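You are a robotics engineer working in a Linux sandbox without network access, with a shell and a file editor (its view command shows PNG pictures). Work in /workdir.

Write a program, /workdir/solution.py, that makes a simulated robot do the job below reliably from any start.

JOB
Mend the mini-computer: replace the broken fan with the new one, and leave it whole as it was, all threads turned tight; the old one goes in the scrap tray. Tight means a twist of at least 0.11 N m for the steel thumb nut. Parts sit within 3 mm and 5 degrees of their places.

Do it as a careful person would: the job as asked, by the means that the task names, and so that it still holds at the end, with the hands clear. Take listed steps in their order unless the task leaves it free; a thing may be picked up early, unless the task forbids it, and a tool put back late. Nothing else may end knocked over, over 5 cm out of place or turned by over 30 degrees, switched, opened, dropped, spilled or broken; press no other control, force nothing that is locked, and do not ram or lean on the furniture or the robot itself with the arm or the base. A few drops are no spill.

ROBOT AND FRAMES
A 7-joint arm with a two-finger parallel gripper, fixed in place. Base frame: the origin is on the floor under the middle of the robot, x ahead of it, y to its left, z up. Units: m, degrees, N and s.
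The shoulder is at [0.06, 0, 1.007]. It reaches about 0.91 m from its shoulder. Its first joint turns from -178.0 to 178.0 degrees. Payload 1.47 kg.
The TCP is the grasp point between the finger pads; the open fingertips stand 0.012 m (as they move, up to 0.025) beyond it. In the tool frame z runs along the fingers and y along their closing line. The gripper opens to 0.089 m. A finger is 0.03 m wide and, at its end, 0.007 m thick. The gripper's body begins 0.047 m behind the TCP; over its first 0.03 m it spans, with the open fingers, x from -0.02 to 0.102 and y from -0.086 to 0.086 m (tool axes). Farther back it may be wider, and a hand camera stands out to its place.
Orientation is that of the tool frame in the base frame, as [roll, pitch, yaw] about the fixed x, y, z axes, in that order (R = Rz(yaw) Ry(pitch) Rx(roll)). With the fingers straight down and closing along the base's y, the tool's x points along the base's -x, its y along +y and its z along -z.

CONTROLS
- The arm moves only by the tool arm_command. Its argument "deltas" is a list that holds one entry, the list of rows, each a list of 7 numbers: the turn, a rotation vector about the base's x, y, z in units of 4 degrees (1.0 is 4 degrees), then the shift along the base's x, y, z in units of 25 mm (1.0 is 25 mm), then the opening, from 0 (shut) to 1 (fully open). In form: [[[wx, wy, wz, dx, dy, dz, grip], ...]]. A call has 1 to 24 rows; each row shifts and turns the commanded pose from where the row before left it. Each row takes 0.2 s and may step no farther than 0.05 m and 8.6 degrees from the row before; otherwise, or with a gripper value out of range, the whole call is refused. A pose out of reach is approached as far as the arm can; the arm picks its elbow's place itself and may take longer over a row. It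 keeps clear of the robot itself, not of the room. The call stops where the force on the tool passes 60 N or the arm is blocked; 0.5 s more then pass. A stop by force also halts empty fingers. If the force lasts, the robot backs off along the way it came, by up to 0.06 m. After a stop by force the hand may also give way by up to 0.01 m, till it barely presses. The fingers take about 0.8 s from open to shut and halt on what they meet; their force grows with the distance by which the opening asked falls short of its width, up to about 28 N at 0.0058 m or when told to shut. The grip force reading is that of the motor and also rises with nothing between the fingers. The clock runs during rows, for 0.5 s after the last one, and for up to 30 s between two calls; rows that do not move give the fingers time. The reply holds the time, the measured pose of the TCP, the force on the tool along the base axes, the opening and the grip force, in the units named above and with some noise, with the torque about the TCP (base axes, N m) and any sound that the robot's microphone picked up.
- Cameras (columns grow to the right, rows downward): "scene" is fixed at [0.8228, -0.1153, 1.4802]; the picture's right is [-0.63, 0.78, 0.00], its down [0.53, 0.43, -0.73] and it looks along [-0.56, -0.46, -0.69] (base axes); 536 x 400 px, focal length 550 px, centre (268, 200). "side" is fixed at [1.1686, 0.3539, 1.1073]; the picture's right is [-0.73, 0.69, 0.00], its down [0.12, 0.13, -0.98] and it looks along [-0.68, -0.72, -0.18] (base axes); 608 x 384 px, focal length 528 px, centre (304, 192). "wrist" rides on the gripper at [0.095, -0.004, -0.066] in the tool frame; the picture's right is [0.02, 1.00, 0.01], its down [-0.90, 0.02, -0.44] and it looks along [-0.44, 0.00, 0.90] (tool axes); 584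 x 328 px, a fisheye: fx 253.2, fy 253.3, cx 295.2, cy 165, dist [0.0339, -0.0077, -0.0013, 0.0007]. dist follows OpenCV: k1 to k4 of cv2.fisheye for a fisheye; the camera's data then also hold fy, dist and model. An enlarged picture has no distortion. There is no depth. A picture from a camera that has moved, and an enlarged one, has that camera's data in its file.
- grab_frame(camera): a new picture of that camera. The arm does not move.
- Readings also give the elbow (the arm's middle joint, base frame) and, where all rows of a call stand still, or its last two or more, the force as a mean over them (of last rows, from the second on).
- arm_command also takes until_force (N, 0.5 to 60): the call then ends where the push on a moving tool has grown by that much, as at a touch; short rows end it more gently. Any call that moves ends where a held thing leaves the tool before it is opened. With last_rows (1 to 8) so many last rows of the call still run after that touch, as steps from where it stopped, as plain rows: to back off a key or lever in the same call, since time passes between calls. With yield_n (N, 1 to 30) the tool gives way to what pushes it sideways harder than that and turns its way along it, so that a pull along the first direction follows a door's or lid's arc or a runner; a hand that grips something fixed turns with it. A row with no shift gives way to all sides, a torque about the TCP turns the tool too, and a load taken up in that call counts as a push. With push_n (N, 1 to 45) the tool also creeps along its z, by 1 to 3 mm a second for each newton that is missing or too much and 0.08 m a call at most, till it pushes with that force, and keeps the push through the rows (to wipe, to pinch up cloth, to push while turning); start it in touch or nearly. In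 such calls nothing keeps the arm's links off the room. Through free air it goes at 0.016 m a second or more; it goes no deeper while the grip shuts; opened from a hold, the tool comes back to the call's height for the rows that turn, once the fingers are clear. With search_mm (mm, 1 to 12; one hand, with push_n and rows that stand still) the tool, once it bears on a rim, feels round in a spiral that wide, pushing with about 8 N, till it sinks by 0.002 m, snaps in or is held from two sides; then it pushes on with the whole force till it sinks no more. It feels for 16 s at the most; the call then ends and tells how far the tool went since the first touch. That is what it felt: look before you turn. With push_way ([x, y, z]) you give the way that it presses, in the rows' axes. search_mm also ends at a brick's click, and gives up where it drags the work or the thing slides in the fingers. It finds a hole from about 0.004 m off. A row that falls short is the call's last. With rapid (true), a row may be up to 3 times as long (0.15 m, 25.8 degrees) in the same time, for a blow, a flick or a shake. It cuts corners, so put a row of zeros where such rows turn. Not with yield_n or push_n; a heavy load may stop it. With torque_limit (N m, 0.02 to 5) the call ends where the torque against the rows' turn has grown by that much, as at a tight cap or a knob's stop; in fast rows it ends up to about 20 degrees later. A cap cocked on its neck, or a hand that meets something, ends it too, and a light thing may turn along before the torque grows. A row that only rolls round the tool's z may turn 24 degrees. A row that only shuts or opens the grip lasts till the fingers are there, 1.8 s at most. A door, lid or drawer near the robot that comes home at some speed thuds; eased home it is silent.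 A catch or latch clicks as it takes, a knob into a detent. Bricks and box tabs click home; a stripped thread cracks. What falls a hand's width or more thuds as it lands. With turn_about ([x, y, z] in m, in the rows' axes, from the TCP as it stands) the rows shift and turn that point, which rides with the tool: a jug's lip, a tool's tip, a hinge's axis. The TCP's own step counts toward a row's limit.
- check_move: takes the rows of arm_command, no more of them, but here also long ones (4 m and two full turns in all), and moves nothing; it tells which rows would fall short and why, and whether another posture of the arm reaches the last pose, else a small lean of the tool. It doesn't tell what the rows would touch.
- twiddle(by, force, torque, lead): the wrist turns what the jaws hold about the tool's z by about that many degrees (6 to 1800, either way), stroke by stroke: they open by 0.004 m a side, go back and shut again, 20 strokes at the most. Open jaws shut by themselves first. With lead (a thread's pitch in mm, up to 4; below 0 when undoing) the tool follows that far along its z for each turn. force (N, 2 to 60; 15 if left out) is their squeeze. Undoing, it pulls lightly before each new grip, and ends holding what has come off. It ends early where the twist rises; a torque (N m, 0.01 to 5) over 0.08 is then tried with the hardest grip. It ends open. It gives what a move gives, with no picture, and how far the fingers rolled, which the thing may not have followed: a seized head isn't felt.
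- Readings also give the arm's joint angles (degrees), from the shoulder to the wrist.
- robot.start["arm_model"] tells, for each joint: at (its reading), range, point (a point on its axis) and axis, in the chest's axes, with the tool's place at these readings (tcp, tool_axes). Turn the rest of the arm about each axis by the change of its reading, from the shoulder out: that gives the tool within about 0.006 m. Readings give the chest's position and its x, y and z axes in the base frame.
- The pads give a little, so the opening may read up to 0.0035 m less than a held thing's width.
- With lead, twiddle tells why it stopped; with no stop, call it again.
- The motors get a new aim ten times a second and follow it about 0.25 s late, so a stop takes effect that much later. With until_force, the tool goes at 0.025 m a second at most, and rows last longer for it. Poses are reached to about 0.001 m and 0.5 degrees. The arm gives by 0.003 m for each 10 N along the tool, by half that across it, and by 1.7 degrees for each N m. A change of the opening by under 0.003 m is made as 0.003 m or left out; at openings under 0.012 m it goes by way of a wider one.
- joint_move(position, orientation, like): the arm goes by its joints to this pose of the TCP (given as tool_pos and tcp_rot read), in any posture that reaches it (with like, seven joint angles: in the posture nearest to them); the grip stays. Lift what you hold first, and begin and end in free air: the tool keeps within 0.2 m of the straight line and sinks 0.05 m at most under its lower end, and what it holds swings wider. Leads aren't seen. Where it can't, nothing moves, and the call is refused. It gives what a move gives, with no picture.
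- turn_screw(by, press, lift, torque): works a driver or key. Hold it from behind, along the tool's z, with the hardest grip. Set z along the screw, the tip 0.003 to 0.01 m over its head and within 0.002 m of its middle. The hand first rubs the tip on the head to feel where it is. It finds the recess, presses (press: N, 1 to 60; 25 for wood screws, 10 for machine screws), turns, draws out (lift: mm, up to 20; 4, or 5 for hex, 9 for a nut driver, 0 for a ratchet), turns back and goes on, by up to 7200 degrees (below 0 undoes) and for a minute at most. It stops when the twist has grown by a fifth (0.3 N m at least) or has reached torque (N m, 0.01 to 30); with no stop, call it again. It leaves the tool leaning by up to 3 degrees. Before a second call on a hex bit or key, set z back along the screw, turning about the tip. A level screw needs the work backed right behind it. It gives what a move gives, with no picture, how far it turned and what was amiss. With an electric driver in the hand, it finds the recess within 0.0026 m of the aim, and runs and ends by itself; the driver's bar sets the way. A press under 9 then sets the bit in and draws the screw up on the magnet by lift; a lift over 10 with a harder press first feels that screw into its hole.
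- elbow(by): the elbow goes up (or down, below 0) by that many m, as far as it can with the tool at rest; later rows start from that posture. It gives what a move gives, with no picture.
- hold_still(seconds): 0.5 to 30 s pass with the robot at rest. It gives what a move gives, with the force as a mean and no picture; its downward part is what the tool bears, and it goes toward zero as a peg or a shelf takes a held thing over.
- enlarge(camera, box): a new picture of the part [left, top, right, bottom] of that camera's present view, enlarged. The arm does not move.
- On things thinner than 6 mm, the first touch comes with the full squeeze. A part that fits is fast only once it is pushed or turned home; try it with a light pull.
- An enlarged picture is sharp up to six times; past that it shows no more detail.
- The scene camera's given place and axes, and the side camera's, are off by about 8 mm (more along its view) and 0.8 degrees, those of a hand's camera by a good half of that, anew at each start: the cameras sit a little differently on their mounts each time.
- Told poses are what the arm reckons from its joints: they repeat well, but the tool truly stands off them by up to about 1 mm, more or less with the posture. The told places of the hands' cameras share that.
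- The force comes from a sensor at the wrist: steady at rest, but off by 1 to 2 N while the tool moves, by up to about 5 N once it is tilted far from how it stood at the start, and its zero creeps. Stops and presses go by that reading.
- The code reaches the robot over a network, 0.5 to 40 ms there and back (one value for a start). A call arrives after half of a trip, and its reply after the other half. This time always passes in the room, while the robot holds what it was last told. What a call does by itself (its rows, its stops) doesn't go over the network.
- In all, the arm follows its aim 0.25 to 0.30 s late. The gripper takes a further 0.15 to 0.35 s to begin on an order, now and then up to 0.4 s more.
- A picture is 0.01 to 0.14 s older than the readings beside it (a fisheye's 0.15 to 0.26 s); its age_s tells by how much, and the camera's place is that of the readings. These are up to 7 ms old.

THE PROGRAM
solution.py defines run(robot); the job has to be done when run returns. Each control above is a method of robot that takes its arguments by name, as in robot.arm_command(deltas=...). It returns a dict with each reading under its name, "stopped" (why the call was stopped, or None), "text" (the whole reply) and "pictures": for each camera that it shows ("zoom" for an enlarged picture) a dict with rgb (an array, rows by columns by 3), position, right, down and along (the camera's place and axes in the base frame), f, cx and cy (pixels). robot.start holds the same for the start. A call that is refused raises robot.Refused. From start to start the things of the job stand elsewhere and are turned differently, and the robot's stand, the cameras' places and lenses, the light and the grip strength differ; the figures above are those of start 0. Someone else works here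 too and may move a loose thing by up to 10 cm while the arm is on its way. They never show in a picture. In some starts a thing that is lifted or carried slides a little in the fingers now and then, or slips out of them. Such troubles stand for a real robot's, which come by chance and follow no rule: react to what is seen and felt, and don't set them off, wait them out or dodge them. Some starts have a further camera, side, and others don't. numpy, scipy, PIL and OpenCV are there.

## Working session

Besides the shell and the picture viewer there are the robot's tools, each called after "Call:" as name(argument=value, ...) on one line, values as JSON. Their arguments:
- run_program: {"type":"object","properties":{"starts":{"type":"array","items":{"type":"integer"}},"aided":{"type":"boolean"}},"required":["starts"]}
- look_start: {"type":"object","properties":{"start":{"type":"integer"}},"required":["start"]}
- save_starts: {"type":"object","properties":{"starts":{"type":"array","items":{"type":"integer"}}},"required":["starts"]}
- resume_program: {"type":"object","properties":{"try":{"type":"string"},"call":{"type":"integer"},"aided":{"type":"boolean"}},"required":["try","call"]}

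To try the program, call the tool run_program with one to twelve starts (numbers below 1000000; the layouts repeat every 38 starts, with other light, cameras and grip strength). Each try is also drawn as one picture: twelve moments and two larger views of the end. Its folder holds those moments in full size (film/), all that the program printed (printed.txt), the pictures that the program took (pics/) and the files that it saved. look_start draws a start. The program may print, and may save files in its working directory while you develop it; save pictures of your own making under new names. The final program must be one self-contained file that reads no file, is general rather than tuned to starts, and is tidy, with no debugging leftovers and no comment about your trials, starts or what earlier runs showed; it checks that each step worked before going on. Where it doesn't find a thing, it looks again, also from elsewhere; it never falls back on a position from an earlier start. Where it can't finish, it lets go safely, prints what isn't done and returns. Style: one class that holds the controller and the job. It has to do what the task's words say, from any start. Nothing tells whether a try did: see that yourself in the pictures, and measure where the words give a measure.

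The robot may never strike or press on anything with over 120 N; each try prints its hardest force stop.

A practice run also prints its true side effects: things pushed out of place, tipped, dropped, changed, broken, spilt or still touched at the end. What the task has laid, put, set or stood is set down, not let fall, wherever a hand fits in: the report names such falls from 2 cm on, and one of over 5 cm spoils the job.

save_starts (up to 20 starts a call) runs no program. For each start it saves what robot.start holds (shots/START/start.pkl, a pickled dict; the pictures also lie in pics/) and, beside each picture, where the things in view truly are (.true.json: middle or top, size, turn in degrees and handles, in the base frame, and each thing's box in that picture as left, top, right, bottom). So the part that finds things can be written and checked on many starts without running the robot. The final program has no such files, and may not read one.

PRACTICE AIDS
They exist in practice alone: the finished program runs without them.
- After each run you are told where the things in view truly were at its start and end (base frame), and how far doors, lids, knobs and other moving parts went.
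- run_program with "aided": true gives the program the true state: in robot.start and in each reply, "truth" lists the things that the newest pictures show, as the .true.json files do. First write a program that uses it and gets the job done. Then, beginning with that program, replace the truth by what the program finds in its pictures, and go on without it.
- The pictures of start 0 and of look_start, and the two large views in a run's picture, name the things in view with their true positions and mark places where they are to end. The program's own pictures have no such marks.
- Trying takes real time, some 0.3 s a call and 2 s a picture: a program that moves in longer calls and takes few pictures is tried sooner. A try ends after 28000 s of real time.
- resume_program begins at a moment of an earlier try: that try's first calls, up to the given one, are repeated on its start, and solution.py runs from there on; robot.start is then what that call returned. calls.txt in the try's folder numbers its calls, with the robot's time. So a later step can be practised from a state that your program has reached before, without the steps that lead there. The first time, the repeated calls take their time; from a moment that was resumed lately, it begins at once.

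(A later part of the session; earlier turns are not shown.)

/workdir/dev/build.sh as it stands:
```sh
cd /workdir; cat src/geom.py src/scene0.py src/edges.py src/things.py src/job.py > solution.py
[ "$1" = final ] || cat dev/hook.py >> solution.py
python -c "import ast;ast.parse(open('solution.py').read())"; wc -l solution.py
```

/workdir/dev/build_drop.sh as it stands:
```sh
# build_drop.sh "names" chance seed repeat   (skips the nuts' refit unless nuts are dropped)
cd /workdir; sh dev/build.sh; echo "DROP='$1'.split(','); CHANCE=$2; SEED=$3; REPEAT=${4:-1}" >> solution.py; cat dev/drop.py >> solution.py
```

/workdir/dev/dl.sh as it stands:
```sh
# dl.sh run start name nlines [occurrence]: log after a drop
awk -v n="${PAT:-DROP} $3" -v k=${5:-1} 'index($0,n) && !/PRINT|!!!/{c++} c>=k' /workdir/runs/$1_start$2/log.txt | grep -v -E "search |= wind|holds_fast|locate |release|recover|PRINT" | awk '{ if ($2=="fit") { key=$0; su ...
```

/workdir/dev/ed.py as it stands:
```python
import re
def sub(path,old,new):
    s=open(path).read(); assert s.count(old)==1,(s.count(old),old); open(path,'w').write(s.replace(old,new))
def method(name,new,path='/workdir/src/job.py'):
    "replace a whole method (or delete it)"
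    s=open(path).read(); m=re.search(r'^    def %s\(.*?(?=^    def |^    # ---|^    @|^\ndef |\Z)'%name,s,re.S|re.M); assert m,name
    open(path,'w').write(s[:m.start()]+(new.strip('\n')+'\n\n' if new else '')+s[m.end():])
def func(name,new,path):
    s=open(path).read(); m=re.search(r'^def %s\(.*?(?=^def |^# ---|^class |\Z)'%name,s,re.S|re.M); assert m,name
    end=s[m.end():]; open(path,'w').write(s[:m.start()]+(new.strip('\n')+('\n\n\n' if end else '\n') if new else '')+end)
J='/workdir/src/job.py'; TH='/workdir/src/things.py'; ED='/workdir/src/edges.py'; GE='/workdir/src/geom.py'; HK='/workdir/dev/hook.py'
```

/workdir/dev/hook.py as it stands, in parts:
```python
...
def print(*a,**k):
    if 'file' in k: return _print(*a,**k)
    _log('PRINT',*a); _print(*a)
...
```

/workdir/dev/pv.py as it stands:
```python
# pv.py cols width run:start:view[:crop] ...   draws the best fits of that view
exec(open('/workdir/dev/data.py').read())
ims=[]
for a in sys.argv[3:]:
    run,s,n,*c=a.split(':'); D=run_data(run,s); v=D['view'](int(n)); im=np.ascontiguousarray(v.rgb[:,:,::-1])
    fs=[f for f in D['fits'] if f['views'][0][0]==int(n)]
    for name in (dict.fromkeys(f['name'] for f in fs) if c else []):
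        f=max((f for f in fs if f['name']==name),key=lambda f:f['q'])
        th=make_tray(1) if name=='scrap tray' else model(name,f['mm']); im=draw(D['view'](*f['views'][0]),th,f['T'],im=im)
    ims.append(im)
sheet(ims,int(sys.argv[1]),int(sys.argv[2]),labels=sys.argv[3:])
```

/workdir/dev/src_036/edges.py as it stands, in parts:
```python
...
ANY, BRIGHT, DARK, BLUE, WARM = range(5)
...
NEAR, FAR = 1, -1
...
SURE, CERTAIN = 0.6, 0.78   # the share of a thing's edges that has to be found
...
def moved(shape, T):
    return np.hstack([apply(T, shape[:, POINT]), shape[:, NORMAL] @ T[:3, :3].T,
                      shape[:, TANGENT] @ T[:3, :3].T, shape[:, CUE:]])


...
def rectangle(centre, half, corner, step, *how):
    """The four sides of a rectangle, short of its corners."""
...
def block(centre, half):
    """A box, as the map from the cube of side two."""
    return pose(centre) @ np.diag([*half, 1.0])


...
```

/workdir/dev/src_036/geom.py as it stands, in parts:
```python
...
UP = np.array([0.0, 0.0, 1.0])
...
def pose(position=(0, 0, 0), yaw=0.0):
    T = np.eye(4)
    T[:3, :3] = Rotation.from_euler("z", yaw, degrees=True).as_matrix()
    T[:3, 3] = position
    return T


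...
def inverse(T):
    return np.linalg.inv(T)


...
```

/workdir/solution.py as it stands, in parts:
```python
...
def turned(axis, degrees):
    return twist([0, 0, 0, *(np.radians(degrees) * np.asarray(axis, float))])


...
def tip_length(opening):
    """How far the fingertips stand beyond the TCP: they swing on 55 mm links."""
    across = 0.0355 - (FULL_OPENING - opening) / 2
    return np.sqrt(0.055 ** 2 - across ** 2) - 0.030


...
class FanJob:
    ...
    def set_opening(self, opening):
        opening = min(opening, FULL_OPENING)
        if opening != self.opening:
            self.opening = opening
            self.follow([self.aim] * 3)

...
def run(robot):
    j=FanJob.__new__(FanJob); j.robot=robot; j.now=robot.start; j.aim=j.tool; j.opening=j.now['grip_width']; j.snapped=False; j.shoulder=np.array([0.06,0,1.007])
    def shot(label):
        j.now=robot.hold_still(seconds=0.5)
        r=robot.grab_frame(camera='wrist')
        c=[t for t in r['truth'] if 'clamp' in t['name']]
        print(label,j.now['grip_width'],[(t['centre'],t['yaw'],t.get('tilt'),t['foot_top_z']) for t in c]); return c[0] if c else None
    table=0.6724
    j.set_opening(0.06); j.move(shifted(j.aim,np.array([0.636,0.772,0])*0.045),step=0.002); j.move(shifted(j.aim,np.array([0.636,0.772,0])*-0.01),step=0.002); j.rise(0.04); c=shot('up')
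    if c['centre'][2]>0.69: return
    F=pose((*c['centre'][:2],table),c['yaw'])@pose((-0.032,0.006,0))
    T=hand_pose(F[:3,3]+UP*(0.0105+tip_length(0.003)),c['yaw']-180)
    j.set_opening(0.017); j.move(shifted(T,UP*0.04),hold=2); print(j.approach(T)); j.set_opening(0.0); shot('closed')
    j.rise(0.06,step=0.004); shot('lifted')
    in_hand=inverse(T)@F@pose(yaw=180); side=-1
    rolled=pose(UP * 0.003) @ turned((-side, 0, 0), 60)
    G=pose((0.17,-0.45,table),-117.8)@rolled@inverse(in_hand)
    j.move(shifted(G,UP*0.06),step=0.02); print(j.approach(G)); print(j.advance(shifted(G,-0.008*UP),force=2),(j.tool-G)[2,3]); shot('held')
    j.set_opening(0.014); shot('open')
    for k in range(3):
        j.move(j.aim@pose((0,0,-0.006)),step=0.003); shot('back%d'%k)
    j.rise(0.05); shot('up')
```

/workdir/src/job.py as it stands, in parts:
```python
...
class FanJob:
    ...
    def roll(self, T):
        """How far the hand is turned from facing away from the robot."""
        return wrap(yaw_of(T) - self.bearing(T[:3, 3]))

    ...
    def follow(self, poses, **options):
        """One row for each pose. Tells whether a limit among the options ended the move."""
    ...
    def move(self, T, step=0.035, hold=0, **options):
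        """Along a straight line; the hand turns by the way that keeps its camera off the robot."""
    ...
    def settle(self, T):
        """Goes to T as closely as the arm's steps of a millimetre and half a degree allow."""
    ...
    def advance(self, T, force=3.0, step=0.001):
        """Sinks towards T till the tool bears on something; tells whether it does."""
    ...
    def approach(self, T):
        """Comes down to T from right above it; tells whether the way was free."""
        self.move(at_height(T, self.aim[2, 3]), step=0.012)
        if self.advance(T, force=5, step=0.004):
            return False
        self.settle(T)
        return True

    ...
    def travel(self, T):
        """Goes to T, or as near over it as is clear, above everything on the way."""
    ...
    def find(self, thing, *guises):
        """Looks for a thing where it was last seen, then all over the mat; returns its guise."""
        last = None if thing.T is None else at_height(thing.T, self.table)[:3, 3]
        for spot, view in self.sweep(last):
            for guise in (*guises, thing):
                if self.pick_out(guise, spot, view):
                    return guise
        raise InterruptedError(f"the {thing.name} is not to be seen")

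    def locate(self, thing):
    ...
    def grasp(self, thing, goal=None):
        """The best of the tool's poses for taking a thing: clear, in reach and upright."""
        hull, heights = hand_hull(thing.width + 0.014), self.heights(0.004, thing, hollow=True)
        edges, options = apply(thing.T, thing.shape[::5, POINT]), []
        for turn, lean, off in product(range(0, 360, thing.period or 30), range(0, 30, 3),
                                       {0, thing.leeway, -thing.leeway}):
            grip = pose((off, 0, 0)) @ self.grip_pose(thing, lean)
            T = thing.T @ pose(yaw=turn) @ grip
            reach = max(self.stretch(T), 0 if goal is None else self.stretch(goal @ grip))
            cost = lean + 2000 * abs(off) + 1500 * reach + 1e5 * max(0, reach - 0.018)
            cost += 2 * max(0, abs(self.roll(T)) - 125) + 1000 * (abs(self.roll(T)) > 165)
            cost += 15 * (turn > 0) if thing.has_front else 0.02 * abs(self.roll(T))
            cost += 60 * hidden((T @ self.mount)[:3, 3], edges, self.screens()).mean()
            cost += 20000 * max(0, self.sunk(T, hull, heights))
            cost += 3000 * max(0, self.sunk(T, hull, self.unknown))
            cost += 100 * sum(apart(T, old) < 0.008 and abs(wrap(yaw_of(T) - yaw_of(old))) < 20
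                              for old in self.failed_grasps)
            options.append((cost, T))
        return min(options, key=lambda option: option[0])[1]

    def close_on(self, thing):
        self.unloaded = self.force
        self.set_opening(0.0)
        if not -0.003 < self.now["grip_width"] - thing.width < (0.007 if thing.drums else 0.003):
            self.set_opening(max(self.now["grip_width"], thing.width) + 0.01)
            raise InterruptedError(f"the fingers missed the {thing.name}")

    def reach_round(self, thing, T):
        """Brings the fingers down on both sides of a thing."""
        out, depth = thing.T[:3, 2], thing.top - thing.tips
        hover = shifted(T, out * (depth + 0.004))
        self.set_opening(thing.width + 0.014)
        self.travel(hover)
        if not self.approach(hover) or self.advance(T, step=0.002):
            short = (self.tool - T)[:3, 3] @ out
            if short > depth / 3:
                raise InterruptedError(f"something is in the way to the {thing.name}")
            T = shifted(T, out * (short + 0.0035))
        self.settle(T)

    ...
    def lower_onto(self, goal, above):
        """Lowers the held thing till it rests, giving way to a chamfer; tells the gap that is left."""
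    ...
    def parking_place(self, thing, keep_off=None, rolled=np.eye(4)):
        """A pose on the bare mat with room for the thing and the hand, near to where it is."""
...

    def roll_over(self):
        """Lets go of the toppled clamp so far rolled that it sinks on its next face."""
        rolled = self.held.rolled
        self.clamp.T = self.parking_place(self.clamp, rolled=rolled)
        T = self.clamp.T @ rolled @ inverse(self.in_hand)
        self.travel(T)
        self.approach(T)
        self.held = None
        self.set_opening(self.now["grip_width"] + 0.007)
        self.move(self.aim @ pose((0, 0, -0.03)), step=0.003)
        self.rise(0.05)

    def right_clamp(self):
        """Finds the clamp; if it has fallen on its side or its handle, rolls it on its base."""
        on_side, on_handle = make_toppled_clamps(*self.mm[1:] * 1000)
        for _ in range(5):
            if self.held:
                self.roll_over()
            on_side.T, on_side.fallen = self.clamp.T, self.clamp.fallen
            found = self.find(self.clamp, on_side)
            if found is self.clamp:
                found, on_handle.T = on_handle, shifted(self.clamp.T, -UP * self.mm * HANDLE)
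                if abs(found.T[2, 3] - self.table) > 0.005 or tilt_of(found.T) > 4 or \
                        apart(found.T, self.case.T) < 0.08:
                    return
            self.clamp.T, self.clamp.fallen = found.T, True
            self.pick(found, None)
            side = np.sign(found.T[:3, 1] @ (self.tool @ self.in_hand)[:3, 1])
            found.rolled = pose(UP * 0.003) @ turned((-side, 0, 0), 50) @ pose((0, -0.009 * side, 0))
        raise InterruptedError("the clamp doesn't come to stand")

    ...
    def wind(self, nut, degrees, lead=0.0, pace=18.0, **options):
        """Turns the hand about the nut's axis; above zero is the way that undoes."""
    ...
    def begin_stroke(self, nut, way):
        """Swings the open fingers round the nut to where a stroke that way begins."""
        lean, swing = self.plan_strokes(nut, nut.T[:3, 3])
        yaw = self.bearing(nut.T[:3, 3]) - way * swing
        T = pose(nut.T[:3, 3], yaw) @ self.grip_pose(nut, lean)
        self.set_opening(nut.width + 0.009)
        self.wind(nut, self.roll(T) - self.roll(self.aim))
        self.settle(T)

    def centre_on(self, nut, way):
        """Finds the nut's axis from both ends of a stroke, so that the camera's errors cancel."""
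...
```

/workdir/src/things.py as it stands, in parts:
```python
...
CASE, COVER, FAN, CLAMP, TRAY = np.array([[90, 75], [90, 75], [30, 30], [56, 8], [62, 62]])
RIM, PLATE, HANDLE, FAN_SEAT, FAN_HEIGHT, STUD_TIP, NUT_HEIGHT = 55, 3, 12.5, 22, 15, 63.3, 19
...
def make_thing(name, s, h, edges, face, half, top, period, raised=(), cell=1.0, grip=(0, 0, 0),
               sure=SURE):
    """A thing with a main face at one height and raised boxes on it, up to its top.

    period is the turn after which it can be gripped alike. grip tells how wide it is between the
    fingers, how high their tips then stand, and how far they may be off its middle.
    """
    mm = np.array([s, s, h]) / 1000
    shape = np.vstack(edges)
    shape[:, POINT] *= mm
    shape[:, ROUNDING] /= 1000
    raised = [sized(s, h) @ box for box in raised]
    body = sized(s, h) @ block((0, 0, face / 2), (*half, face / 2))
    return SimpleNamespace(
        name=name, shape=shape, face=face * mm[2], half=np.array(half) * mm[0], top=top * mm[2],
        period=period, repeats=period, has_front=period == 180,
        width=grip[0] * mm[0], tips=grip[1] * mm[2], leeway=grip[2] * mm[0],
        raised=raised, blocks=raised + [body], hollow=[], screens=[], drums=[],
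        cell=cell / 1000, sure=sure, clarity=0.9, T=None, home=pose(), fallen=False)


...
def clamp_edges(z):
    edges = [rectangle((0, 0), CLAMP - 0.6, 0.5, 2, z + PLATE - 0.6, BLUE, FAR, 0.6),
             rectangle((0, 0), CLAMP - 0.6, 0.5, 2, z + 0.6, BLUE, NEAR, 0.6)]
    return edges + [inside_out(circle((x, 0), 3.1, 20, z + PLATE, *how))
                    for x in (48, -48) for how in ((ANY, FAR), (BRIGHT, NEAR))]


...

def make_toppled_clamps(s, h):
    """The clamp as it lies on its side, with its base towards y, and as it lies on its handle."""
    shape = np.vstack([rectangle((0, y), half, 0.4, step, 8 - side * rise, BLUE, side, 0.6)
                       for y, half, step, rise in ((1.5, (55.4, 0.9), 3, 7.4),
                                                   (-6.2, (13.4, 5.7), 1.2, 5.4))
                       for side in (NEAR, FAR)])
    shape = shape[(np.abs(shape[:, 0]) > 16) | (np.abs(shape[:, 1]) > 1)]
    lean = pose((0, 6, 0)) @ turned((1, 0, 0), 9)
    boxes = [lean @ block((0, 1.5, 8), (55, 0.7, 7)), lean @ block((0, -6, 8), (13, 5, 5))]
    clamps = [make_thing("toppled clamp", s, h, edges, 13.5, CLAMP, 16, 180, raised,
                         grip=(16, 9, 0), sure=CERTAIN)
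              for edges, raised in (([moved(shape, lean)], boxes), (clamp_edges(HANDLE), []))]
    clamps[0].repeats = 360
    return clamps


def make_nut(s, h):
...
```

Call:
resume_program(try="037_start45", call=435, aided=true)

```text
start 45: the program ran to its end; ended at 717 s after 40 calls; force stops 0; side effects: none; picture: runs/043_start45/film.png
truly, at the start (base frame, m): new fan middle [0.545, -0.432, 0.68], turned -45.0 degrees; vented cover middle [0.451, -0.55, 0.737], turned 167.0 degrees; steel thumb nut middle [0.533, -0.511, 0.738], turned 167.0 degrees; steel thumb nut middle [0.368, -0.59, 0.738], turned 167.0 degrees; scrap top [0.267, -0.567, 0.676], turned 172.0 degrees; mini computer middle [0.451, -0.55, 0.703], turned 167.0 degrees; scrap tray middle [0.267, -0.567, 0.684], turned 172.0 degrees
truly, at the end (base frame, m): new fan middle [0.545, -0.432, 0.68], turned -45.0 degrees; vented cover middle [0.163, -0.718, 0.684], turned 77.0 degrees; blue fan clamp middle [0.187, -0.424, 0.679], turned 58.0 degrees; steel thumb nut middle [0.385, -0.404, 0.681], turned 96.0 degrees; steel thumb nut middle [0.26, -0.428, 0.681], turned 103.0 degrees; broken fan middle [0.47, -0.553, 0.701], turned 167.0 degrees; scrap top [0.266, -0.571, 0.676], turned 174.0 degrees; black plug middle [-0.015, -0.386, 0.678], turned -93.0 degrees; scrap tray middle [0.266, -0.571, 0.684], turned 174.0 degrees; white plug middle [-0.073, -0.444, 0.677], turned -98.0 degrees; mini computer middle [0.449, -0.548, 0.703], turned 167.0 degrees
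up 0.06 [([0.282, -0.453, 0.679], 145.0, 99, [0.67, 0.688])]
True
closed 0.0032 [([0.282, -0.453, 0.679], 145.0, 97, [0.671, 0.688])]
lifted 0.0032 [([0.281, -0.453, 0.739], 145.0, 96, [0.731, 0.748])]
False
True 0.005806881602870795
held 0.0028 [([0.182, -0.421, 0.689], 62.0, 35, [0.678, 0.7])]
open 0.0124 [([0.187, -0.424, 0.679], 58.0, 99, [0.67, 0.688])]
back0 0.0136 [([0.187, -0.424, 0.679], 58.0, 99, [0.67, 0.688])]
back1 0.014 [([0.187, -0.424, 0.679], 58.0, 99, [0.67, 0.688])]
back2 0.014 [([0.187, -0.424, 0.679], 58.0, 99, [0.67, 0.688])]
up 0.014 [([0.187, -0.424, 0.679], 58.0, 99, [0.67, 0.688])]
```

```bash
cd /workdir && python - <<'EOF'
s=open('solution.py').read()
s=s.replace("UP*(0.0105+tip_length(0.003))","UP*(0.0115+tip_length(0.003))").replace("turned((-side, 0, 0), 60)","turned((-side, 0, 0), 51)").replace("j.set_opening(0.014); shot('open')","j.set_opening(0.012); shot('open'); print(j.force)")
open('solution.py','w').write(s)
EOF
```

```text
(no output)
```

Call:
resume_program(try="037_start45", call=435, aided=true)

```text
start 45: the program ran to its end; ended at 720 s after 42 calls; force stops 0; side effects: none; picture: runs/044_start45/film.png
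truly, at the start (base frame, m): new fan middle [0.545, -0.432, 0.68], turned -45.0 degrees; vented cover middle [0.451, -0.55, 0.737], turned 167.0 degrees; steel thumb nut middle [0.533, -0.511, 0.738], turned 167.0 degrees; steel thumb nut middle [0.368, -0.59, 0.738], turned 167.0 degrees; scrap top [0.267, -0.567, 0.676], turned 172.0 degrees; mini computer middle [0.451, -0.55, 0.703], turned 167.0 degrees; scrap tray middle [0.267, -0.567, 0.684], turned 172.0 degrees
truly, at the end (base frame, m): new fan middle [0.545, -0.432, 0.68], turned -45.0 degrees; vented cover middle [0.163, -0.718, 0.684], turned 77.0 degrees; blue fan clamp middle [0.177, -0.417, 0.68], turned 61.0 degrees; steel thumb nut middle [0.385, -0.404, 0.681], turned 96.0 degrees; steel thumb nut middle [0.259, -0.429, 0.681], turned 103.0 degrees; broken fan middle [0.47, -0.553, 0.701], turned 167.0 degrees; scrap top [0.266, -0.571, 0.676], turned 174.0 degrees; black plug middle [-0.015, -0.386, 0.678], turned -93.0 degrees; scrap tray middle [0.266, -0.571, 0.684], turned 174.0 degrees; white plug middle [-0.073, -0.444, 0.677], turned -98.0 degrees; mini computer middle [0.449, -0.548, 0.703], turned 167.0 degrees
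up 0.06 [([0.282, -0.454, 0.679], 146.0, 99, [0.67, 0.688])]
True
closed 0.0028 [([0.281, -0.454, 0.68], 146.0, 92, [0.672, 0.688])]
lifted 0.0028 [([0.282, -0.454, 0.741], 146.0, 92, [0.733, 0.749])]
True
True -0.0012468726117748075
held 0.0028 [([0.184, -0.421, 0.683], 62.0, 41, [0.672, 0.694])]
open 0.0116 [([0.183, -0.42, 0.683], 62.0, 34, [0.672, 0.694])]
[0.87 0.34 2.97]
back0 0.012 [([0.177, -0.417, 0.68], 61.0, 0, [0.672, 0.688])]
back1 0.012 [([0.177, -0.417, 0.68], 61.0, 0, [0.672, 0.688])]
back2 0.012 [([0.177, -0.417, 0.68], 61.0, 0, [0.672, 0.688])]
up 0.012 [([0.177, -0.417, 0.68], 61.0, 0, [0.672, 0.688])]
```

```bash
cd /workdir && cat > /tmp/e.py <<'EOF'
exec(open('/workdir/dev/ed.py').read())
func('make_toppled_clamps','''
def make_toppled_clamps(s, h):
    """The clamp as it lies on its side, with its base towards y, and as it lies on its handle."""
    shape = np.vstack([rectangle((0, y), half, 0.4, step, 8 - side * rise, BLUE, side, 0.6)
                       for y, half, step, rise in ((1.5, (55.4, 0.9), 3, 7.4),
                                                   (-6.2, (13.4, 5.7), 1.2, 5.4))
                       for side in (NEAR, FAR)])
    shape = shape[(np.abs(shape[:, 0]) > 16) | (np.abs(shape[:, 1]) > 1)]
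    lean = turned((1, 0, 0), 9)
    boxes = [lean @ block((0, 1.5, 8), (55, 0.7, 7)), lean @ block((0, -6, 8), (13, 5, 5))]
    on_side = make_thing("toppled clamp", s, h, [moved(shape, lean)], 13.5, CLAMP, 16, 180, boxes,
                         grip=(PLATE, 11.5, 32, -32), sure=CERTAIN)
    on_side.repeats = 360
    return on_side, make_thing("toppled clamp", s, h, clamp_edges(HANDLE), PLATE + HANDLE, CLAMP,
                               PLATE + HANDLE, 180, grip=(16, 9, 0))
''',TH)
sub(TH,"leeway=grip[2] * mm[0]","offsets=np.array(grip[2:]) * mm[0]")
sub(TH,"and how far they may be off its middle.","and where along its length they may take it.")
sub(J,'''        for turn, lean, off in product(range(0, 360, thing.period or 30), range(0, 30, 3),
                                       {0, thing.leeway, -thing.leeway}):
''','''        turns = range(0, 360, thing.period or 30)
        for turn, lean, off in product(turns, range(0, 30, 3), thing.offsets):
''')
method('roll_over','''
    def roll_over(self):
        """Lets go of the toppled clamp so far rolled that it sinks on its next face."""
        self.clamp.T = self.parking_place(self.clamp, rolled=self.held.rolled)
        goal = self.clamp.T @ self.held.rolled
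        self.travel(goal @ inverse(self.in_hand))
        self.lower_onto(goal, 0.004)
        self.held = None
        self.set_opening(self.now["grip_width"] + 0.009)
        self.move(self.aim @ pose((0, 0, -0.024)), step=0.003)
        self.rise(0.05)
''')
sub(J,"found.rolled = pose(UP * 0.003) @ turned((-side, 0, 0), 50) @ pose((0, -0.009 * side, 0))","found.rolled = pose(UP * 0.004) @ turned((-side, 0, 0), 51)")
EOF
python /tmp/e.py && sh dev/build_drop.sh clamp 1 2 1 && python dev/lint.py
```

```text
1832 solution.py
no such attr set()
long lines [208, 1128, 1257, 1271, 1311, 1596]
```

Call:
run_program(starts=[27,7], aided=true)

```text
start 27: the program ran to its end; ended at 1321 s after 930 calls; force stops 0; side effects: none; picture: runs/045_start27/film.png
truly, at the start (base frame, m): new fan middle [0.099, -0.48, 0.766], turned -15.0 degrees; vented cover middle [0.327, -0.597, 0.829], turned 165.0 degrees; steel thumb nut middle [0.418, -0.558, 0.83], turned 165.0 degrees; steel thumb nut middle [0.236, -0.637, 0.83], turned 165.0 degrees; scrap top [0.132, -0.635, 0.762], turned 98.0 degrees; mini computer middle [0.327, -0.597, 0.791], turned 165.0 degrees
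truly, at the end (base frame, m): new fan middle [0.099, -0.48, 0.766], turned -15.0 degrees; vented cover middle [0.543, -0.534, 0.77], turned 90.0 degrees; blue fan clamp middle [0.301, -0.606, 0.8], turned 158.0 degrees; steel thumb nut middle [0.343, -0.453, 0.768], turned 27.0 degrees; steel thumb nut middle [0.192, -0.501, 0.768], turned 44.0 degrees; broken fan middle [0.349, -0.603, 0.789], turned 165.0 degrees; scrap top [0.132, -0.635, 0.762], turned 98.0 degrees; scrap tray middle [0.132, -0.635, 0.77], turned 98.0 degrees; mini computer middle [0.327, -0.596, 0.791], turned 165.0 degrees; white plug middle [-0.184, -0.546, 0.763], turned -106.0 degrees; black plug middle [-0.157, -0.4, 0.764], turned -95.0 degrees
Disturbed: DROP clamp
Disturbed: the clamp is stuck
Disturbed: the clamp is not to be seen
Disturbed: the clamp is not to be seen
Disturbed: the clamp is not to be seen
Disturbed: the clamp is not to be seen
Disturbed: the clamp is not to be seen
Not done: taking out the clamp, and all that comes after it.
t 1320.6 calls 930

start 7: the program ran to its end; ended at 1103 s after 745 calls; force stops 0; side effects: none; picture: runs/045_start7/film.png
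truly, at the start (base frame, m): new fan middle [0.545, -0.432, 0.68], turned -45.0 degrees; vented cover middle [0.451, -0.55, 0.737], turned 167.0 degrees; steel thumb nut middle [0.533, -0.511, 0.738], turned 167.0 degrees; steel thumb nut middle [0.368, -0.59, 0.738], turned 167.0 degrees; scrap top [0.267, -0.567, 0.676], turned 172.0 degrees; black plug middle [-0.015, -0.386, 0.678], turned -93.0 degrees; scrap tray middle [0.267, -0.567, 0.684], turned 172.0 degrees; white plug middle [-0.073, -0.444, 0.677], turned -98.0 degrees; mini computer middle [0.451, -0.55, 0.703], turned 167.0 degrees
truly, at the end (base frame, m): new fan middle [0.471, -0.553, 0.701], turned -103.0 degrees; vented cover middle [0.451, -0.549, 0.737], turned 167.0 degrees; steel thumb nut middle [0.324, -0.447, 0.681], turned 93.0 degrees; steel thumb nut middle [0.251, -0.44, 0.681], turned 109.0 degrees; broken fan middle [0.267, -0.564, 0.683], turned 82.0 degrees; scrap top [0.267, -0.568, 0.676], turned 172.0 degrees; mini computer middle [0.45, -0.548, 0.703], turned 167.0 degrees; scrap tray middle [0.267, -0.568, 0.684], turned 172.0 degrees; leaflet middle [0.445, -0.821, 0.796], turned 173.0 degrees
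Disturbed: DROP clamp
Disturbed: DROP clamp
Done.
t 1103.4 calls 745
```

```bash
cd /workdir && sh dev/dl.sh 045 27 clamp 22; echo; grep -E "DROP|roll_over|close_on|lower_onto" runs/045_start7/log.txt | grep -v "nut\|PRINT\|!!!" | cut -c1-120 | tail -22; grep -E "fit (toppled )?clamp \[[0-9]+, " runs/045_start7/log.txt | sed -E 's/ d \[[^]]*\]//' | cut -c1-170
```

```text
 555.0 DROP clamp 2 17 (270.8 -616.9 867.4 y-28.9 t0.1)
 555.0 !!! put_aside ('DROP clamp')
 560.2 put_aside clamp 
 560.2 right_clamp 
 560.2 find clamp toppled clamp 
 566.4 fit toppled clamp [385] q0.75 n79 (306.4 -598.5 797.9 y158.0 t88.9) TRUE d[-4.4 -8.5 -24.9] dy -0.0 tilt 20
 579.0 fit toppled clamp [388] q0.53 n53 (304.6 -597.8 794.8 y158.1 t88.9) TRUE d[-2.6 -9.2 -21.8] dy -0.1 tilt 20
 581.5 fit toppled clamp [388, 391] q0.59 n120 (306.4 -598.7 794.1 y157.9 t88.7) TRUE d[-4.4 -8.3 -21.1] dy 0.1 tilt 20
 584.5 fit toppled clamp [394] q0.58 n59 (303.6 -616.5 790.2 y-22.1 t86.1) TRUE d[-1.6 9.5 -17.2] dy 0.1 tilt 20
 587.0 fit toppled clamp [394, 397] q0.84 n168 (301.0 -615.0 796.4 y-21.9 t83.3) TRUE d[1. 8. -23.4] dy -0.1 tilt 20
 590.1 fit toppled clamp [400] q0.12 n9 (301.4 -576.3 806.0 y159.2 t89.8) TRUE d[0.6 -30.7 -33.] dy -1.2 tilt 20
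 593.6 fit toppled clamp [400, 404] q0.23 n27 (296.4 -578.2 790.0 y149.1 t66.7) TRUE d[5.6 -28.8 -17.] dy 8.9 tilt 20
 593.6 fit clamp [385] q0.89 n133 (306.8 -607.8 788.8 y-22.2 t19.4) TRUE d[-4.8 0.8 -15.8] dy 0.2 tilt 20
 614.2 fit clamp [407] q0.74 n121 (306.5 -608.2 788.8 y-21.8 t15.0) TRUE d[-4.5 1.2 -15.8] dy -0.2 tilt 20
 616.8 fit clamp [407, 410] q0.84 n260 (305.2 -607.9 792.7 y-22.0 t20.4) TRUE d[-3.2 0.9 -19.7] dy 0.0 tilt 20
 616.8 = parking_place clamp None -> (15.0 -661.6 758.3 y-75.2)
 616.8 pick clamp (15.0 -661.6 758.3 y-75.2) 
 616.8 seize clamp (304.3 -607.9 827.6 y158.3 t6.7) 
 626.1 = settle (299.3 -606.0 841.8 y158.3 t6.7) F[-0.44 -0.11 0.05]
 633.0 = settle (304.3 -607.9 827.6 y158.3 t6.7) F[-1.8 1.15 7.61]
 634.1 fit clamp [424] q0.99 n162 (305.5 -607.5 792.5 y-22.0 t20.4) TRUE d[-3.5 0.5 -19.5] dy -0.0 tilt 20
 636.0 = close_on clamp tool (306.1 -607.5 828.8 y158.6 t6.5) F[-0.02 2.25 8.15] w12.8

 301.4    = lower_onto (322.8 -446.0 672.3 y-12.9 t0.0) 0.0060 -> -0.0006 tool (323.8 -446.9 703.1 y-12.5 t0.5) F[-0.1  
 512.0    = lower_onto (250.8 -438.0 672.3 y-12.9 t0.0) 0.0060 -> -0.0006 tool (251.0 -438.1 701.8 y-12.6 t0.4) F[-0.4 -
 543.4     = close_on cover -> None tool (446.9 -548.9 758.3 y-12.6 t9.1) F[-0.27 -0.15  0.72] Tq[-0.02, -0.04, 0.0] w9.
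 577.5   = lower_onto (154.8 -726.0 672.3 y-102.9 t0.0) 0.0060 -> 0.0003 tool (155.4 -722.1 707.9 y-102.9 t9.3) F[-0.3 -
 613.9     = close_on clamp -> None tool (472.1 -554.7 738.2 y-13.0 t0.2) F[-0.53 -0.16  0.8 ] Tq[0.02, -0.08, 0.02] w11
 623.6   DROP clamp 15 17 (162.7 -453.6 766.9 y-103.1 t0.1)
 665.1       = close_on toppled clamp -> None tool (190.8 -494.0 708.2 y-101.9 t0.1) F[-0.22  0.2   0.62] Tq[-0.06, -0.0
 668.1     roll_over 
 683.0      = lower_onto (154.8 -430.0 676.3 y-57.9 t51.0) 0.0040 -> -0.0024 tool (147.0 -470.8 696.5 y-57.8 t50.9) F[-0
 774.2     = close_on broken fan -> None tool (483.2 -555.4 718.9 y-12.9 t0.2) F[-0.45  0.24  1.31] Tq[-0.12, 0.01, 0.01
 797.1   = lower_onto (267.4 -565.8 676.3 y-97.6 t0.0) 0.0280 -> 0.0005 tool (265.3 -576.0 701.9 y-97.6 t0.2) F[-0.4  0.
 838.1     = close_on new fan -> None tool (553.5 -423.0 697.0 y44.6 t0.3) F[-0.95  0.27  0.32] Tq[-0.07, -0.16, 0.02] w
 858.7   = lower_onto (472.0 -553.1 693.7 y-12.9 t0.0) 0.0120 -> -0.0002 tool (483.3 -556.2 718.3 y-13.2 t0.3) F[-0.5  0
 899.1     = close_on clamp -> None tool (145.3 -435.3 702.1 y-58.5 t0.1) F[-0.92  0.2   0.61] Tq[-0.04, -0.16, 0.03] w1
 906.8   DROP clamp 1 18 (199.6 -454.7 766.8 y-51.0 t0.2)
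 991.9     = close_on clamp -> None tool (191.1 -444.7 702.2 y-48.2 t0.3) F[-0.56 -0.14  0.44] Tq[0.0, -0.11, 0.03] w11.
1011.1   = lower_onto (471.6 -553.1 708.3 y-12.9 t0.0) 0.0120 -> 0.0007 tool (471.4 -552.7 739.0 y-13.1 t0.6) F[-1.5 -1.
1063.0     = close_on cover -> None tool (155.8 -721.3 705.6 y-103.1 t9.1) F[-0.6  -0.21  0.5 ] Tq[-0.11, -0.19, 0.06] w
1088.2   = lower_onto (451.0 -548.2 725.8 y-12.9 t0.0) 0.0120 -> 0.0006 tool (446.6 -547.8 759.1 y-13.0 t9.2) F[-0.7 -0.
 598.8    fit clamp [389, 392] q0.78 n242 (472.0 -554.4 707.8 y-12.9 t2.0) TRUE d[-0.  -0.6  0.2] dyaw -0.1 tilt 0
 649.2      fit toppled clamp [419, 422] q0.97 n199 (197.1 -464.4 672.5 y78.0 t0.6) TRUE d[ 5.9 -0.6 -2.5] dyaw -0.0 tilt 99
 710.2      fit toppled clamp [457, 460] q0.77 n160 (138.6 -439.8 674.8 y-58.1 t80.9) TRUE d[ 6.4  3.8 -2.8] dyaw 0.1 tilt 0
 716.0      fit toppled clamp [463, 466] q0.49 n101 (153.2 -433.5 672.4 y121.9 t80.6) TRUE d[-8.2 -2.5 -0.4] dyaw 0.1 tilt 0
 722.0      fit toppled clamp [469, 472] q0.04 n8 (114.1 -405.1 685.9 y-58.4 t89.1) TRUE d[ 30.9 -30.9 -13.9] dyaw 0.4 tilt 0
 741.4      fit clamp [475, 478] q0.90 n277 (145.2 -435.6 671.6 y-58.5 t1.6) TRUE d[-0.2 -0.4  0.4] dyaw 0.5 tilt 0
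 885.5    fit clamp [593, 596] q0.91 n280 (145.3 -435.5 671.8 y-58.5 t2.7) TRUE d[-0.3 -0.5  0.2] dyaw 0.5 tilt 0
 933.1       fit toppled clamp [621, 624] q0.76 n158 (185.4 -450.2 675.0 y-47.5 t81.0) TRUE d[ 5.6  5.2 -3. ] dyaw -0.5 tilt 0
 939.5       fit toppled clamp [627, 630] q0.05 n10 (171.4 -402.1 685.6 y133.7 t82.7) TRUE d[ 19.6 -42.9 -13.6] dyaw -1.7 tilt 0
 945.1       fit toppled clamp [633, 636] q0.53 n111 (194.6 -437.2 670.4 y132.1 t77.0) TRUE d[-3.6 -7.8  1.6] dyaw -0.1 tilt 0
 963.8       fit clamp [639, 642] q0.91 n281 (190.9 -445.0 671.6 y-48.0 t5.2) TRUE d[ 0.1 -0.   0.4] dyaw -0.0 tilt 0
 974.9    fit clamp [649, 652] q0.92 n284 (190.9 -445.0 671.8 y-48.0 t2.2) TRUE d[ 0.1 -0.   0.2] dyaw -0.0 tilt 0
```

```bash
cd /workdir && cat > /tmp/e.py <<'EOF'
exec(open('/workdir/dev/ed.py').read())
sub(J,'''        self.unloaded = self.force
        self.set_opening(0.0)
''','''        self.set_opening(0.0)
''')
sub(J,'''        self.travel(hover)
        if not self.approach(hover) or self.advance(T, step=0.002):
''','''        self.travel(hover)
        self.follow([self.aim] * 3)
        self.unloaded = self.force
        if not self.approach(hover) or self.advance(T, step=0.002):
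''')
sub(J,'''        self.wind(nut, self.roll(T) - self.roll(self.aim))
        self.settle(T)
''','''        self.wind(nut, self.roll(T) - self.roll(self.aim))
        self.settle(T)
        self.unloaded = self.force
''')
sub(J,'''                    return guise
''','''                    return guise
        thing.fallen = last is not None and thing.width > 0
''')
EOF
python /tmp/e.py && sh dev/build_drop.sh "new fan,broken fan" 1 3 1 && python dev/lint.py
```

```text
1835 solution.py
no such attr set()
long lines [208, 1130, 1259, 1273, 1313, 1599]
```

Call:
run_program(starts=[45,0,27,16], aided=true)

```text
start 45: the program ran to its end; ended at 859 s after 588 calls; force stops 0; side effects: none; picture: runs/046_start45/film.png
truly, at the start (base frame, m): new fan middle [0.545, -0.432, 0.68], turned -45.0 degrees; vented cover middle [0.451, -0.55, 0.737], turned 167.0 degrees; steel thumb nut middle [0.533, -0.511, 0.738], turned 167.0 degrees; steel thumb nut middle [0.368, -0.59, 0.738], turned 167.0 degrees; scrap top [0.267, -0.567, 0.676], turned 172.0 degrees; mini computer middle [0.451, -0.55, 0.703], turned 167.0 degrees; scrap tray middle [0.267, -0.567, 0.684], turned 172.0 degrees
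truly, at the end (base frame, m): new fan middle [0.545, -0.432, 0.68], turned -45.0 degrees; vented cover middle [0.162, -0.72, 0.684], turned 78.0 degrees; blue fan clamp middle [0.163, -0.462, 0.68], turned 78.0 degrees; steel thumb nut middle [0.323, -0.446, 0.681], turned 93.0 degrees; steel thumb nut middle [0.25, -0.438, 0.681], turned 118.0 degrees; broken fan middle [0.41, -0.569, 0.704], turned 169.0 degrees; scrap top [0.267, -0.567, 0.676], turned 172.0 degrees; mini computer middle [0.449, -0.548, 0.703], turned 168.0 degrees; scrap tray middle [0.267, -0.567, 0.684], turned 172.0 degrees; leaflet middle [0.445, -0.821, 0.796], turned 173.0 degrees
Disturbed: DROP broken fan
Disturbed: something is in the way to the broken fan
Disturbed: something is in the way to the broken fan
Disturbed: something is in the way to the broken fan
Disturbed: something is in the way to the broken fan
Disturbed: something is in the way to the broken fan
Disturbed: something is in the way to the broken fan
Not done: scrapping the broken fan, and all that comes after it.
t 859.2 calls 588

start 0: the program ran to its end; ended at 1132 s after 774 calls; force stops 0; side effects: none; picture: runs/046_start0/film.png
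truly, at the start (base frame, m): new fan middle [0.436, -0.435, 0.732], turned 69.0 degrees; vented cover middle [0.358, -0.54, 0.79], turned 162.0 degrees; steel thumb nut middle [0.438, -0.51, 0.791], turned -126.0 degrees; steel thumb nut middle [0.279, -0.57, 0.79], turned 162.0 degrees; scrap top [0.145, -0.576, 0.728], turned 162.0 degrees; mini computer middle [0.358, -0.54, 0.755], turned 162.0 degrees
truly, at the end (base frame, m): new fan middle [0.436, -0.435, 0.732], turned 69.0 degrees; vented cover middle [0.566, -0.469, 0.736], turned 87.0 degrees; blue fan clamp middle [0.111, -0.693, 0.733], turned 162.0 degrees; steel thumb nut middle [0.232, -0.468, 0.734], turned -126.0 degrees; steel thumb nut middle [0.16, -0.452, 0.734], turned -111.0 degrees; broken fan middle [0.232, -0.577, 0.742], turned 163.0 degrees; scrap top [0.142, -0.575, 0.728], turned 163.0 degrees; scrap tray middle [0.142, -0.575, 0.736], turned 163.0 degrees; mini computer middle [0.357, -0.54, 0.755], turned 162.0 degrees; white plug middle [-0.016, -0.491, 0.73], turned -38.0 degrees; leaflet middle [0.425, -0.78, 0.849], turned 176.0 degrees; black plug middle [-0.076, -0.388, 0.731], turned -91.0 degrees
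Disturbed: DROP broken fan
Disturbed: the broken fan is no longer where it was
Disturbed: the broken fan is not to be seen
Disturbed: the broken fan is no longer where it was
Disturbed: the broken fan is no longer where it was
Disturbed: the broken fan is not to be seen
Disturbed: the broken fan is no longer where it was
Not done: scrapping the broken fan, and all that comes after it.
t 1132.0 calls 774

start 27: the program ran to its end; ended at 958 s after 663 calls; force stops 0; side effects: none; picture: runs/046_start27/film.png
truly, at the start (base frame, m): new fan middle [0.099, -0.48, 0.766], turned -15.0 degrees; vented cover middle [0.327, -0.597, 0.829], turned 165.0 degrees; steel thumb nut middle [0.418, -0.558, 0.83], turned 165.0 degrees; steel thumb nut middle [0.236, -0.637, 0.83], turned 165.0 degrees; scrap top [0.132, -0.635, 0.762], turned 98.0 degrees; mini computer middle [0.327, -0.597, 0.791], turned 165.0 degrees
truly, at the end (base frame, m): new fan middle [0.349, -0.603, 0.789], turned -14.0 degrees; vented cover middle [0.326, -0.597, 0.829], turned 165.0 degrees; steel thumb nut middle [0.367, -0.462, 0.768], turned 29.0 degrees; steel thumb nut middle [0.191, -0.503, 0.768], turned 47.0 degrees; broken fan middle [0.145, -0.636, 0.77], turned 105.0 degrees; scrap top [0.132, -0.636, 0.762], turned 98.0 degrees; mini computer middle [0.327, -0.596, 0.791], turned 165.0 degrees; scrap tray middle [0.132, -0.636, 0.77], turned 98.0 degrees; leaflet middle [0.31, -0.881, 0.887], turned -177.0 degrees
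Disturbed: DROP broken fan
Disturbed: DROP new fan
Done.
t 958.1 calls 663

start 16: the program ran to its end; ended at 1090 s after 675 calls; force stops 0; side effects: none; picture: runs/046_start16/film.png
truly, at the start (base frame, m): new fan middle [0.388, -0.509, 0.7], turned 107.0 degrees; vented cover middle [0.4, -0.62, 0.755], turned -172.0 degrees; steel thumb nut middle [0.457, -0.56, 0.756], turned -172.0 degrees; steel thumb nut middle [0.343, -0.681, 0.757], turned 4.0 degrees; scrap top [0.22, -0.662, 0.697], turned -139.0 degrees; black plug middle [-0.057, -0.465, 0.699], turned -92.0 degrees; white plug middle [-0.084, -0.539, 0.698], turned -141.0 degrees; scrap tray middle [0.22, -0.662, 0.705], turned -139.0 degrees; mini computer middle [0.4, -0.62, 0.722], turned -172.0 degrees
truly, at the end (base frame, m): new fan middle [0.388, -0.509, 0.7], turned 107.0 degrees; vented cover middle [0.153, -0.516, 0.704], turned -172.0 degrees; blue fan clamp middle [0.568, -0.532, 0.7], turned 84.0 degrees; steel thumb nut middle [0.513, -0.5, 0.702], turned -5.0 degrees; steel thumb nut middle [0.289, -0.509, 0.702], turned -38.0 degrees; broken fan middle [0.357, -0.643, 0.725], turned -179.0 degrees; scrap top [0.215, -0.663, 0.697], turned -140.0 degrees; mini computer middle [0.404, -0.62, 0.722], turned -173.0 degrees; scrap tray middle [0.215, -0.663, 0.705], turned -140.0 degrees; leaflet middle [0.308, -0.91, 0.816], turned 165.0 degrees
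Disturbed: stopped in row 4: the held thing left the tool; the commanded pose is now the measured one
Disturbed: DROP broken fan
Disturbed: something is in the way to the broken fan
Disturbed: the fingers missed the broken fan
Disturbed: a pose is out of reach
Disturbed: the fingers missed the broken fan
Disturbed: a pose is out of reach
Disturbed: something is in the way to the broken fan
Not done: scrapping the broken fan, and all that comes after it.
t 1090.3 calls 675
```

```bash
cd /workdir && for s in 45 0 16; do echo "== $s"; sh dev/dl.sh 046 $s broken 200 | grep -v "tray\|scrap\|pick\|q0.[0-5]" | sed 's/broken fan//' | head -15; done; for s in 45 0 16; do awk '/DROP broken/{c=1} c' runs/046_start$s/log.txt | grep -m1 -oE "fit broken fan \[[0-9]+, [0-9]+"; done
```

```text
== 45
 681.3 DROP  3 11 (383.7 -565.9 772.1 y-50.9 t0.2)
 691.6 find  
 694.8 fit  [467] q0.81 n159 (410.5 -564.6 699.8 y-10.8 t36.2) TRUE d[-0.5 -4.4 -18.8] dy 0.8 tilt 37
 707.9 fit  [470] q0.94 n185 (411.2 -565.4 699.3 y-10.6 t36.2) TRUE d[-1.2 -3.6 -18.3] dy 0.6 tilt 37
 710.4 fit  [470, 473] q0.93 n356 (411.2 -564.3 697.9 y-10.4 t37.3) TRUE d[-1.2 -4.7 -16.9] dy 0.4 tilt 37
 710.4 seize  (407.8 -583.1 718.2 y-100.4 t10.3) 
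 720.8 !!! seize ('something is in the way to the ')
 735.2 fit  [491] q0.94 n185 (411.0 -564.5 697.8 y-10.4 t37.3) TRUE d[-1. -4.5 -16.8] dy 0.4 tilt 37
 737.6 fit  [491, 494] q0.86 n328 (411.0 -564.5 698.1 y-10.6 t37.4) TRUE d[-1. -4.5 -17.1] dy 0.6 tilt 37
 737.6 seize  (407.4 -583.3 718.4 y-100.5 t10.4) 
 746.8 !!! seize ('something is in the way to the ')
 760.9 fit  [512] q0.96 n188 (411.0 -564.5 698.1 y-10.5 t37.4) TRUE d[-1. -4.5 -17.1] dy -0.5 tilt 37
 763.4 fit  [512, 515] q0.93 n355 (410.9 -564.5 698.1 y-10.4 t37.4) TRUE d[-0.9 -4.5 -17.1] dy -0.6 tilt 37
 763.4 seize  (407.5 -583.3 718.4 y-100.4 t10.4) 
 772.9 !!! seize ('something is in the way to the ')
== 0
 597.5 DROP  8 13 (197.8 -579.0 823.5 y-86.7 t0.4)
 607.6 find  
 610.6 fit  [420] q0.82 n160 (229.4 -575.8 737.2 y-106.9 t24.2) TRUE d[2.6 -1.2 -12.2] dy -0.1 tilt 24
 625.2 fit  [423] q0.93 n183 (228.4 -576.0 737.6 y-107.1 t24.2) TRUE d[3.6 -1. -12.6] dy 0.1 tilt 24
 627.7 fit  [423, 426] q0.96 n378 (229.6 -576.1 736.2 y-107.1 t23.9) TRUE d[2.4 -0.9 -11.2] dy 0.1 tilt 24
 627.7 seize  (218.5 -572.7 772.2 y162.9) 
 638.3 = settle (218.5 -572.7 787.3 y162.9) F[0.16 -0.06 0.06]
 641.7 = settle (218.5 -572.7 772.2 y162.9) F[0.04 0.29 -0.02]
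 642.7 !!! seize ('the  is no longer where it was')
 662.0 find  
 687.9 fit  [469] q0.74 n145 (435.5 -435.3 725.4 y-110.7) TRUE d[-203.5 -141.7 -0.4] dy 3.7 tilt 24
 713.0 fit  [487] q0.76 n148 (435.5 -434.9 725.4 y-110.7) TRUE d[-203.5 -142.1 -0.4] dy 3.7 tilt 24
 733.9 fit  [501] q0.72 n115 (435.6 -435.4 725.4 y-110.7) TRUE d[-203.6 -141.6 -0.4] dy 3.7 tilt 24
 755.8 fit  [515] q0.76 n148 (435.3 -435.4 725.4 y-110.7) TRUE d[-203.3 -141.6 -0.4] dy 3.7 tilt 24
 769.1 fit  [526] q0.74 n146 (435.3 -435.2 725.4 y-110.7) TRUE d[-203.3 -141.8 -0.4] dy 3.7 tilt 24
== 16
 897.2 DROP  3 11 (333.6 -637.8 792.7 y-17.7 t12.2)
 908.3 find  
 914.0 fit  [571] q0.71 n139 (387.4 -509.5 696.6 y17.4 t0.7) TRUE d[-33.4 -127.5 6.4] dy -8.4 tilt 32
 927.9 fit  [574] q0.81 n158 (358.4 -635.1 720.8 y8.6 t32.0) TRUE d[-4.4 -1.9 -17.8] dy 0.4 tilt 32
 930.4 fit  [574, 577] q0.85 n333 (357.6 -635.1 719.4 y8.5 t32.5) TRUE d[-3.6 -1.9 -16.4] dy 0.5 tilt 32
 930.4 seize  (352.5 -640.4 746.6 y7.3 t38.3) 
 940.8 !!! seize ('something is in the way to the ')
 958.2 fit  [595] q0.83 n162 (356.6 -641.7 719.2 y3.3 t32.5) TRUE d[-3.6 -1.3 -18.2] dy 0.7 tilt 31
 960.7 fit  [595, 598] q0.91 n317 (356.2 -640.7 717.9 y3.8 t31.6) TRUE d[-3.2 -2.3 -16.9] dy 0.2 tilt 31
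 960.7 seize  (344.4 -653.2 740.5 y-87.3 t29.2) 
 973.9 = settle (337.7 -656.9 753.0 y-87.3 t29.2) F[-0.81 -0.12 0.89]
 978.4 = settle (344.4 -653.2 740.5 y-87.3 t29.2) F[-3.16 -0.32 3.88]
 979.4 fit  [611] q0.92 n133 (356.8 -640.3 717.8 y3.8 t31.6) TRUE d[-3.8 -2.7 -16.8] dy 0.2 tilt 31
 987.5 !!! close_on ('the fingers missed the ')
 996.1 ## REACH 619 [0.3104, -0.6508, 0.7923] [-159.1, -1.4, -51.5] [-75.6, 77.4, -0.4, 23.2, 20.0, 87.3, -26.8] ['out of reach, approached as far as the arm can: ro
fit broken fan [470, 473
fit broken fan [423, 426
fit broken fan [574, 577
```

```bash
cd /workdir && grep -E "^ *642\.7" runs/046_start0/log.txt | cut -c1-200; n=$(grep -E "^ *642\.7" runs/046_start0/log.txt | grep -m1 -oE "\[[0-9]+\]" | tr -d '[]'); python dev/pv.py 4 330 046:45:467 046:0:423 046:0:$n:1 046:16:571
```

```text
 642.7     search broken fan 439 ['0.53 (204.6 -569.1 746.8 y-104.8 t0.0)'] from (229.6 -576.1 746.8 y-107.1 t0.0) 0.0s
 642.7     fit broken fan [439] q0.09 n17 (230.0 -576.2 746.8 y-106.2 t0.0) d [-0.08  0.41  0.    0.    0.    0.85] TRUE d[  2.   -0.8 -21.8] dyaw -0.8 tilt 24
 642.7     fit broken fan [439] q0.29 n56 (205.0 -568.9 746.8 y-106.2 t0.0) d [-0.3   0.33  0.    0.    0.   -1.37] TRUE d[ 27.   -8.1 -21.8] dyaw -0.8 tilt 24
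 642.7     !!! seize InterruptedError('the broken fan is no longer where it was')
 642.7  PRINT Disturbed: the broken fan is no longer where it was
 642.7  recover 
```

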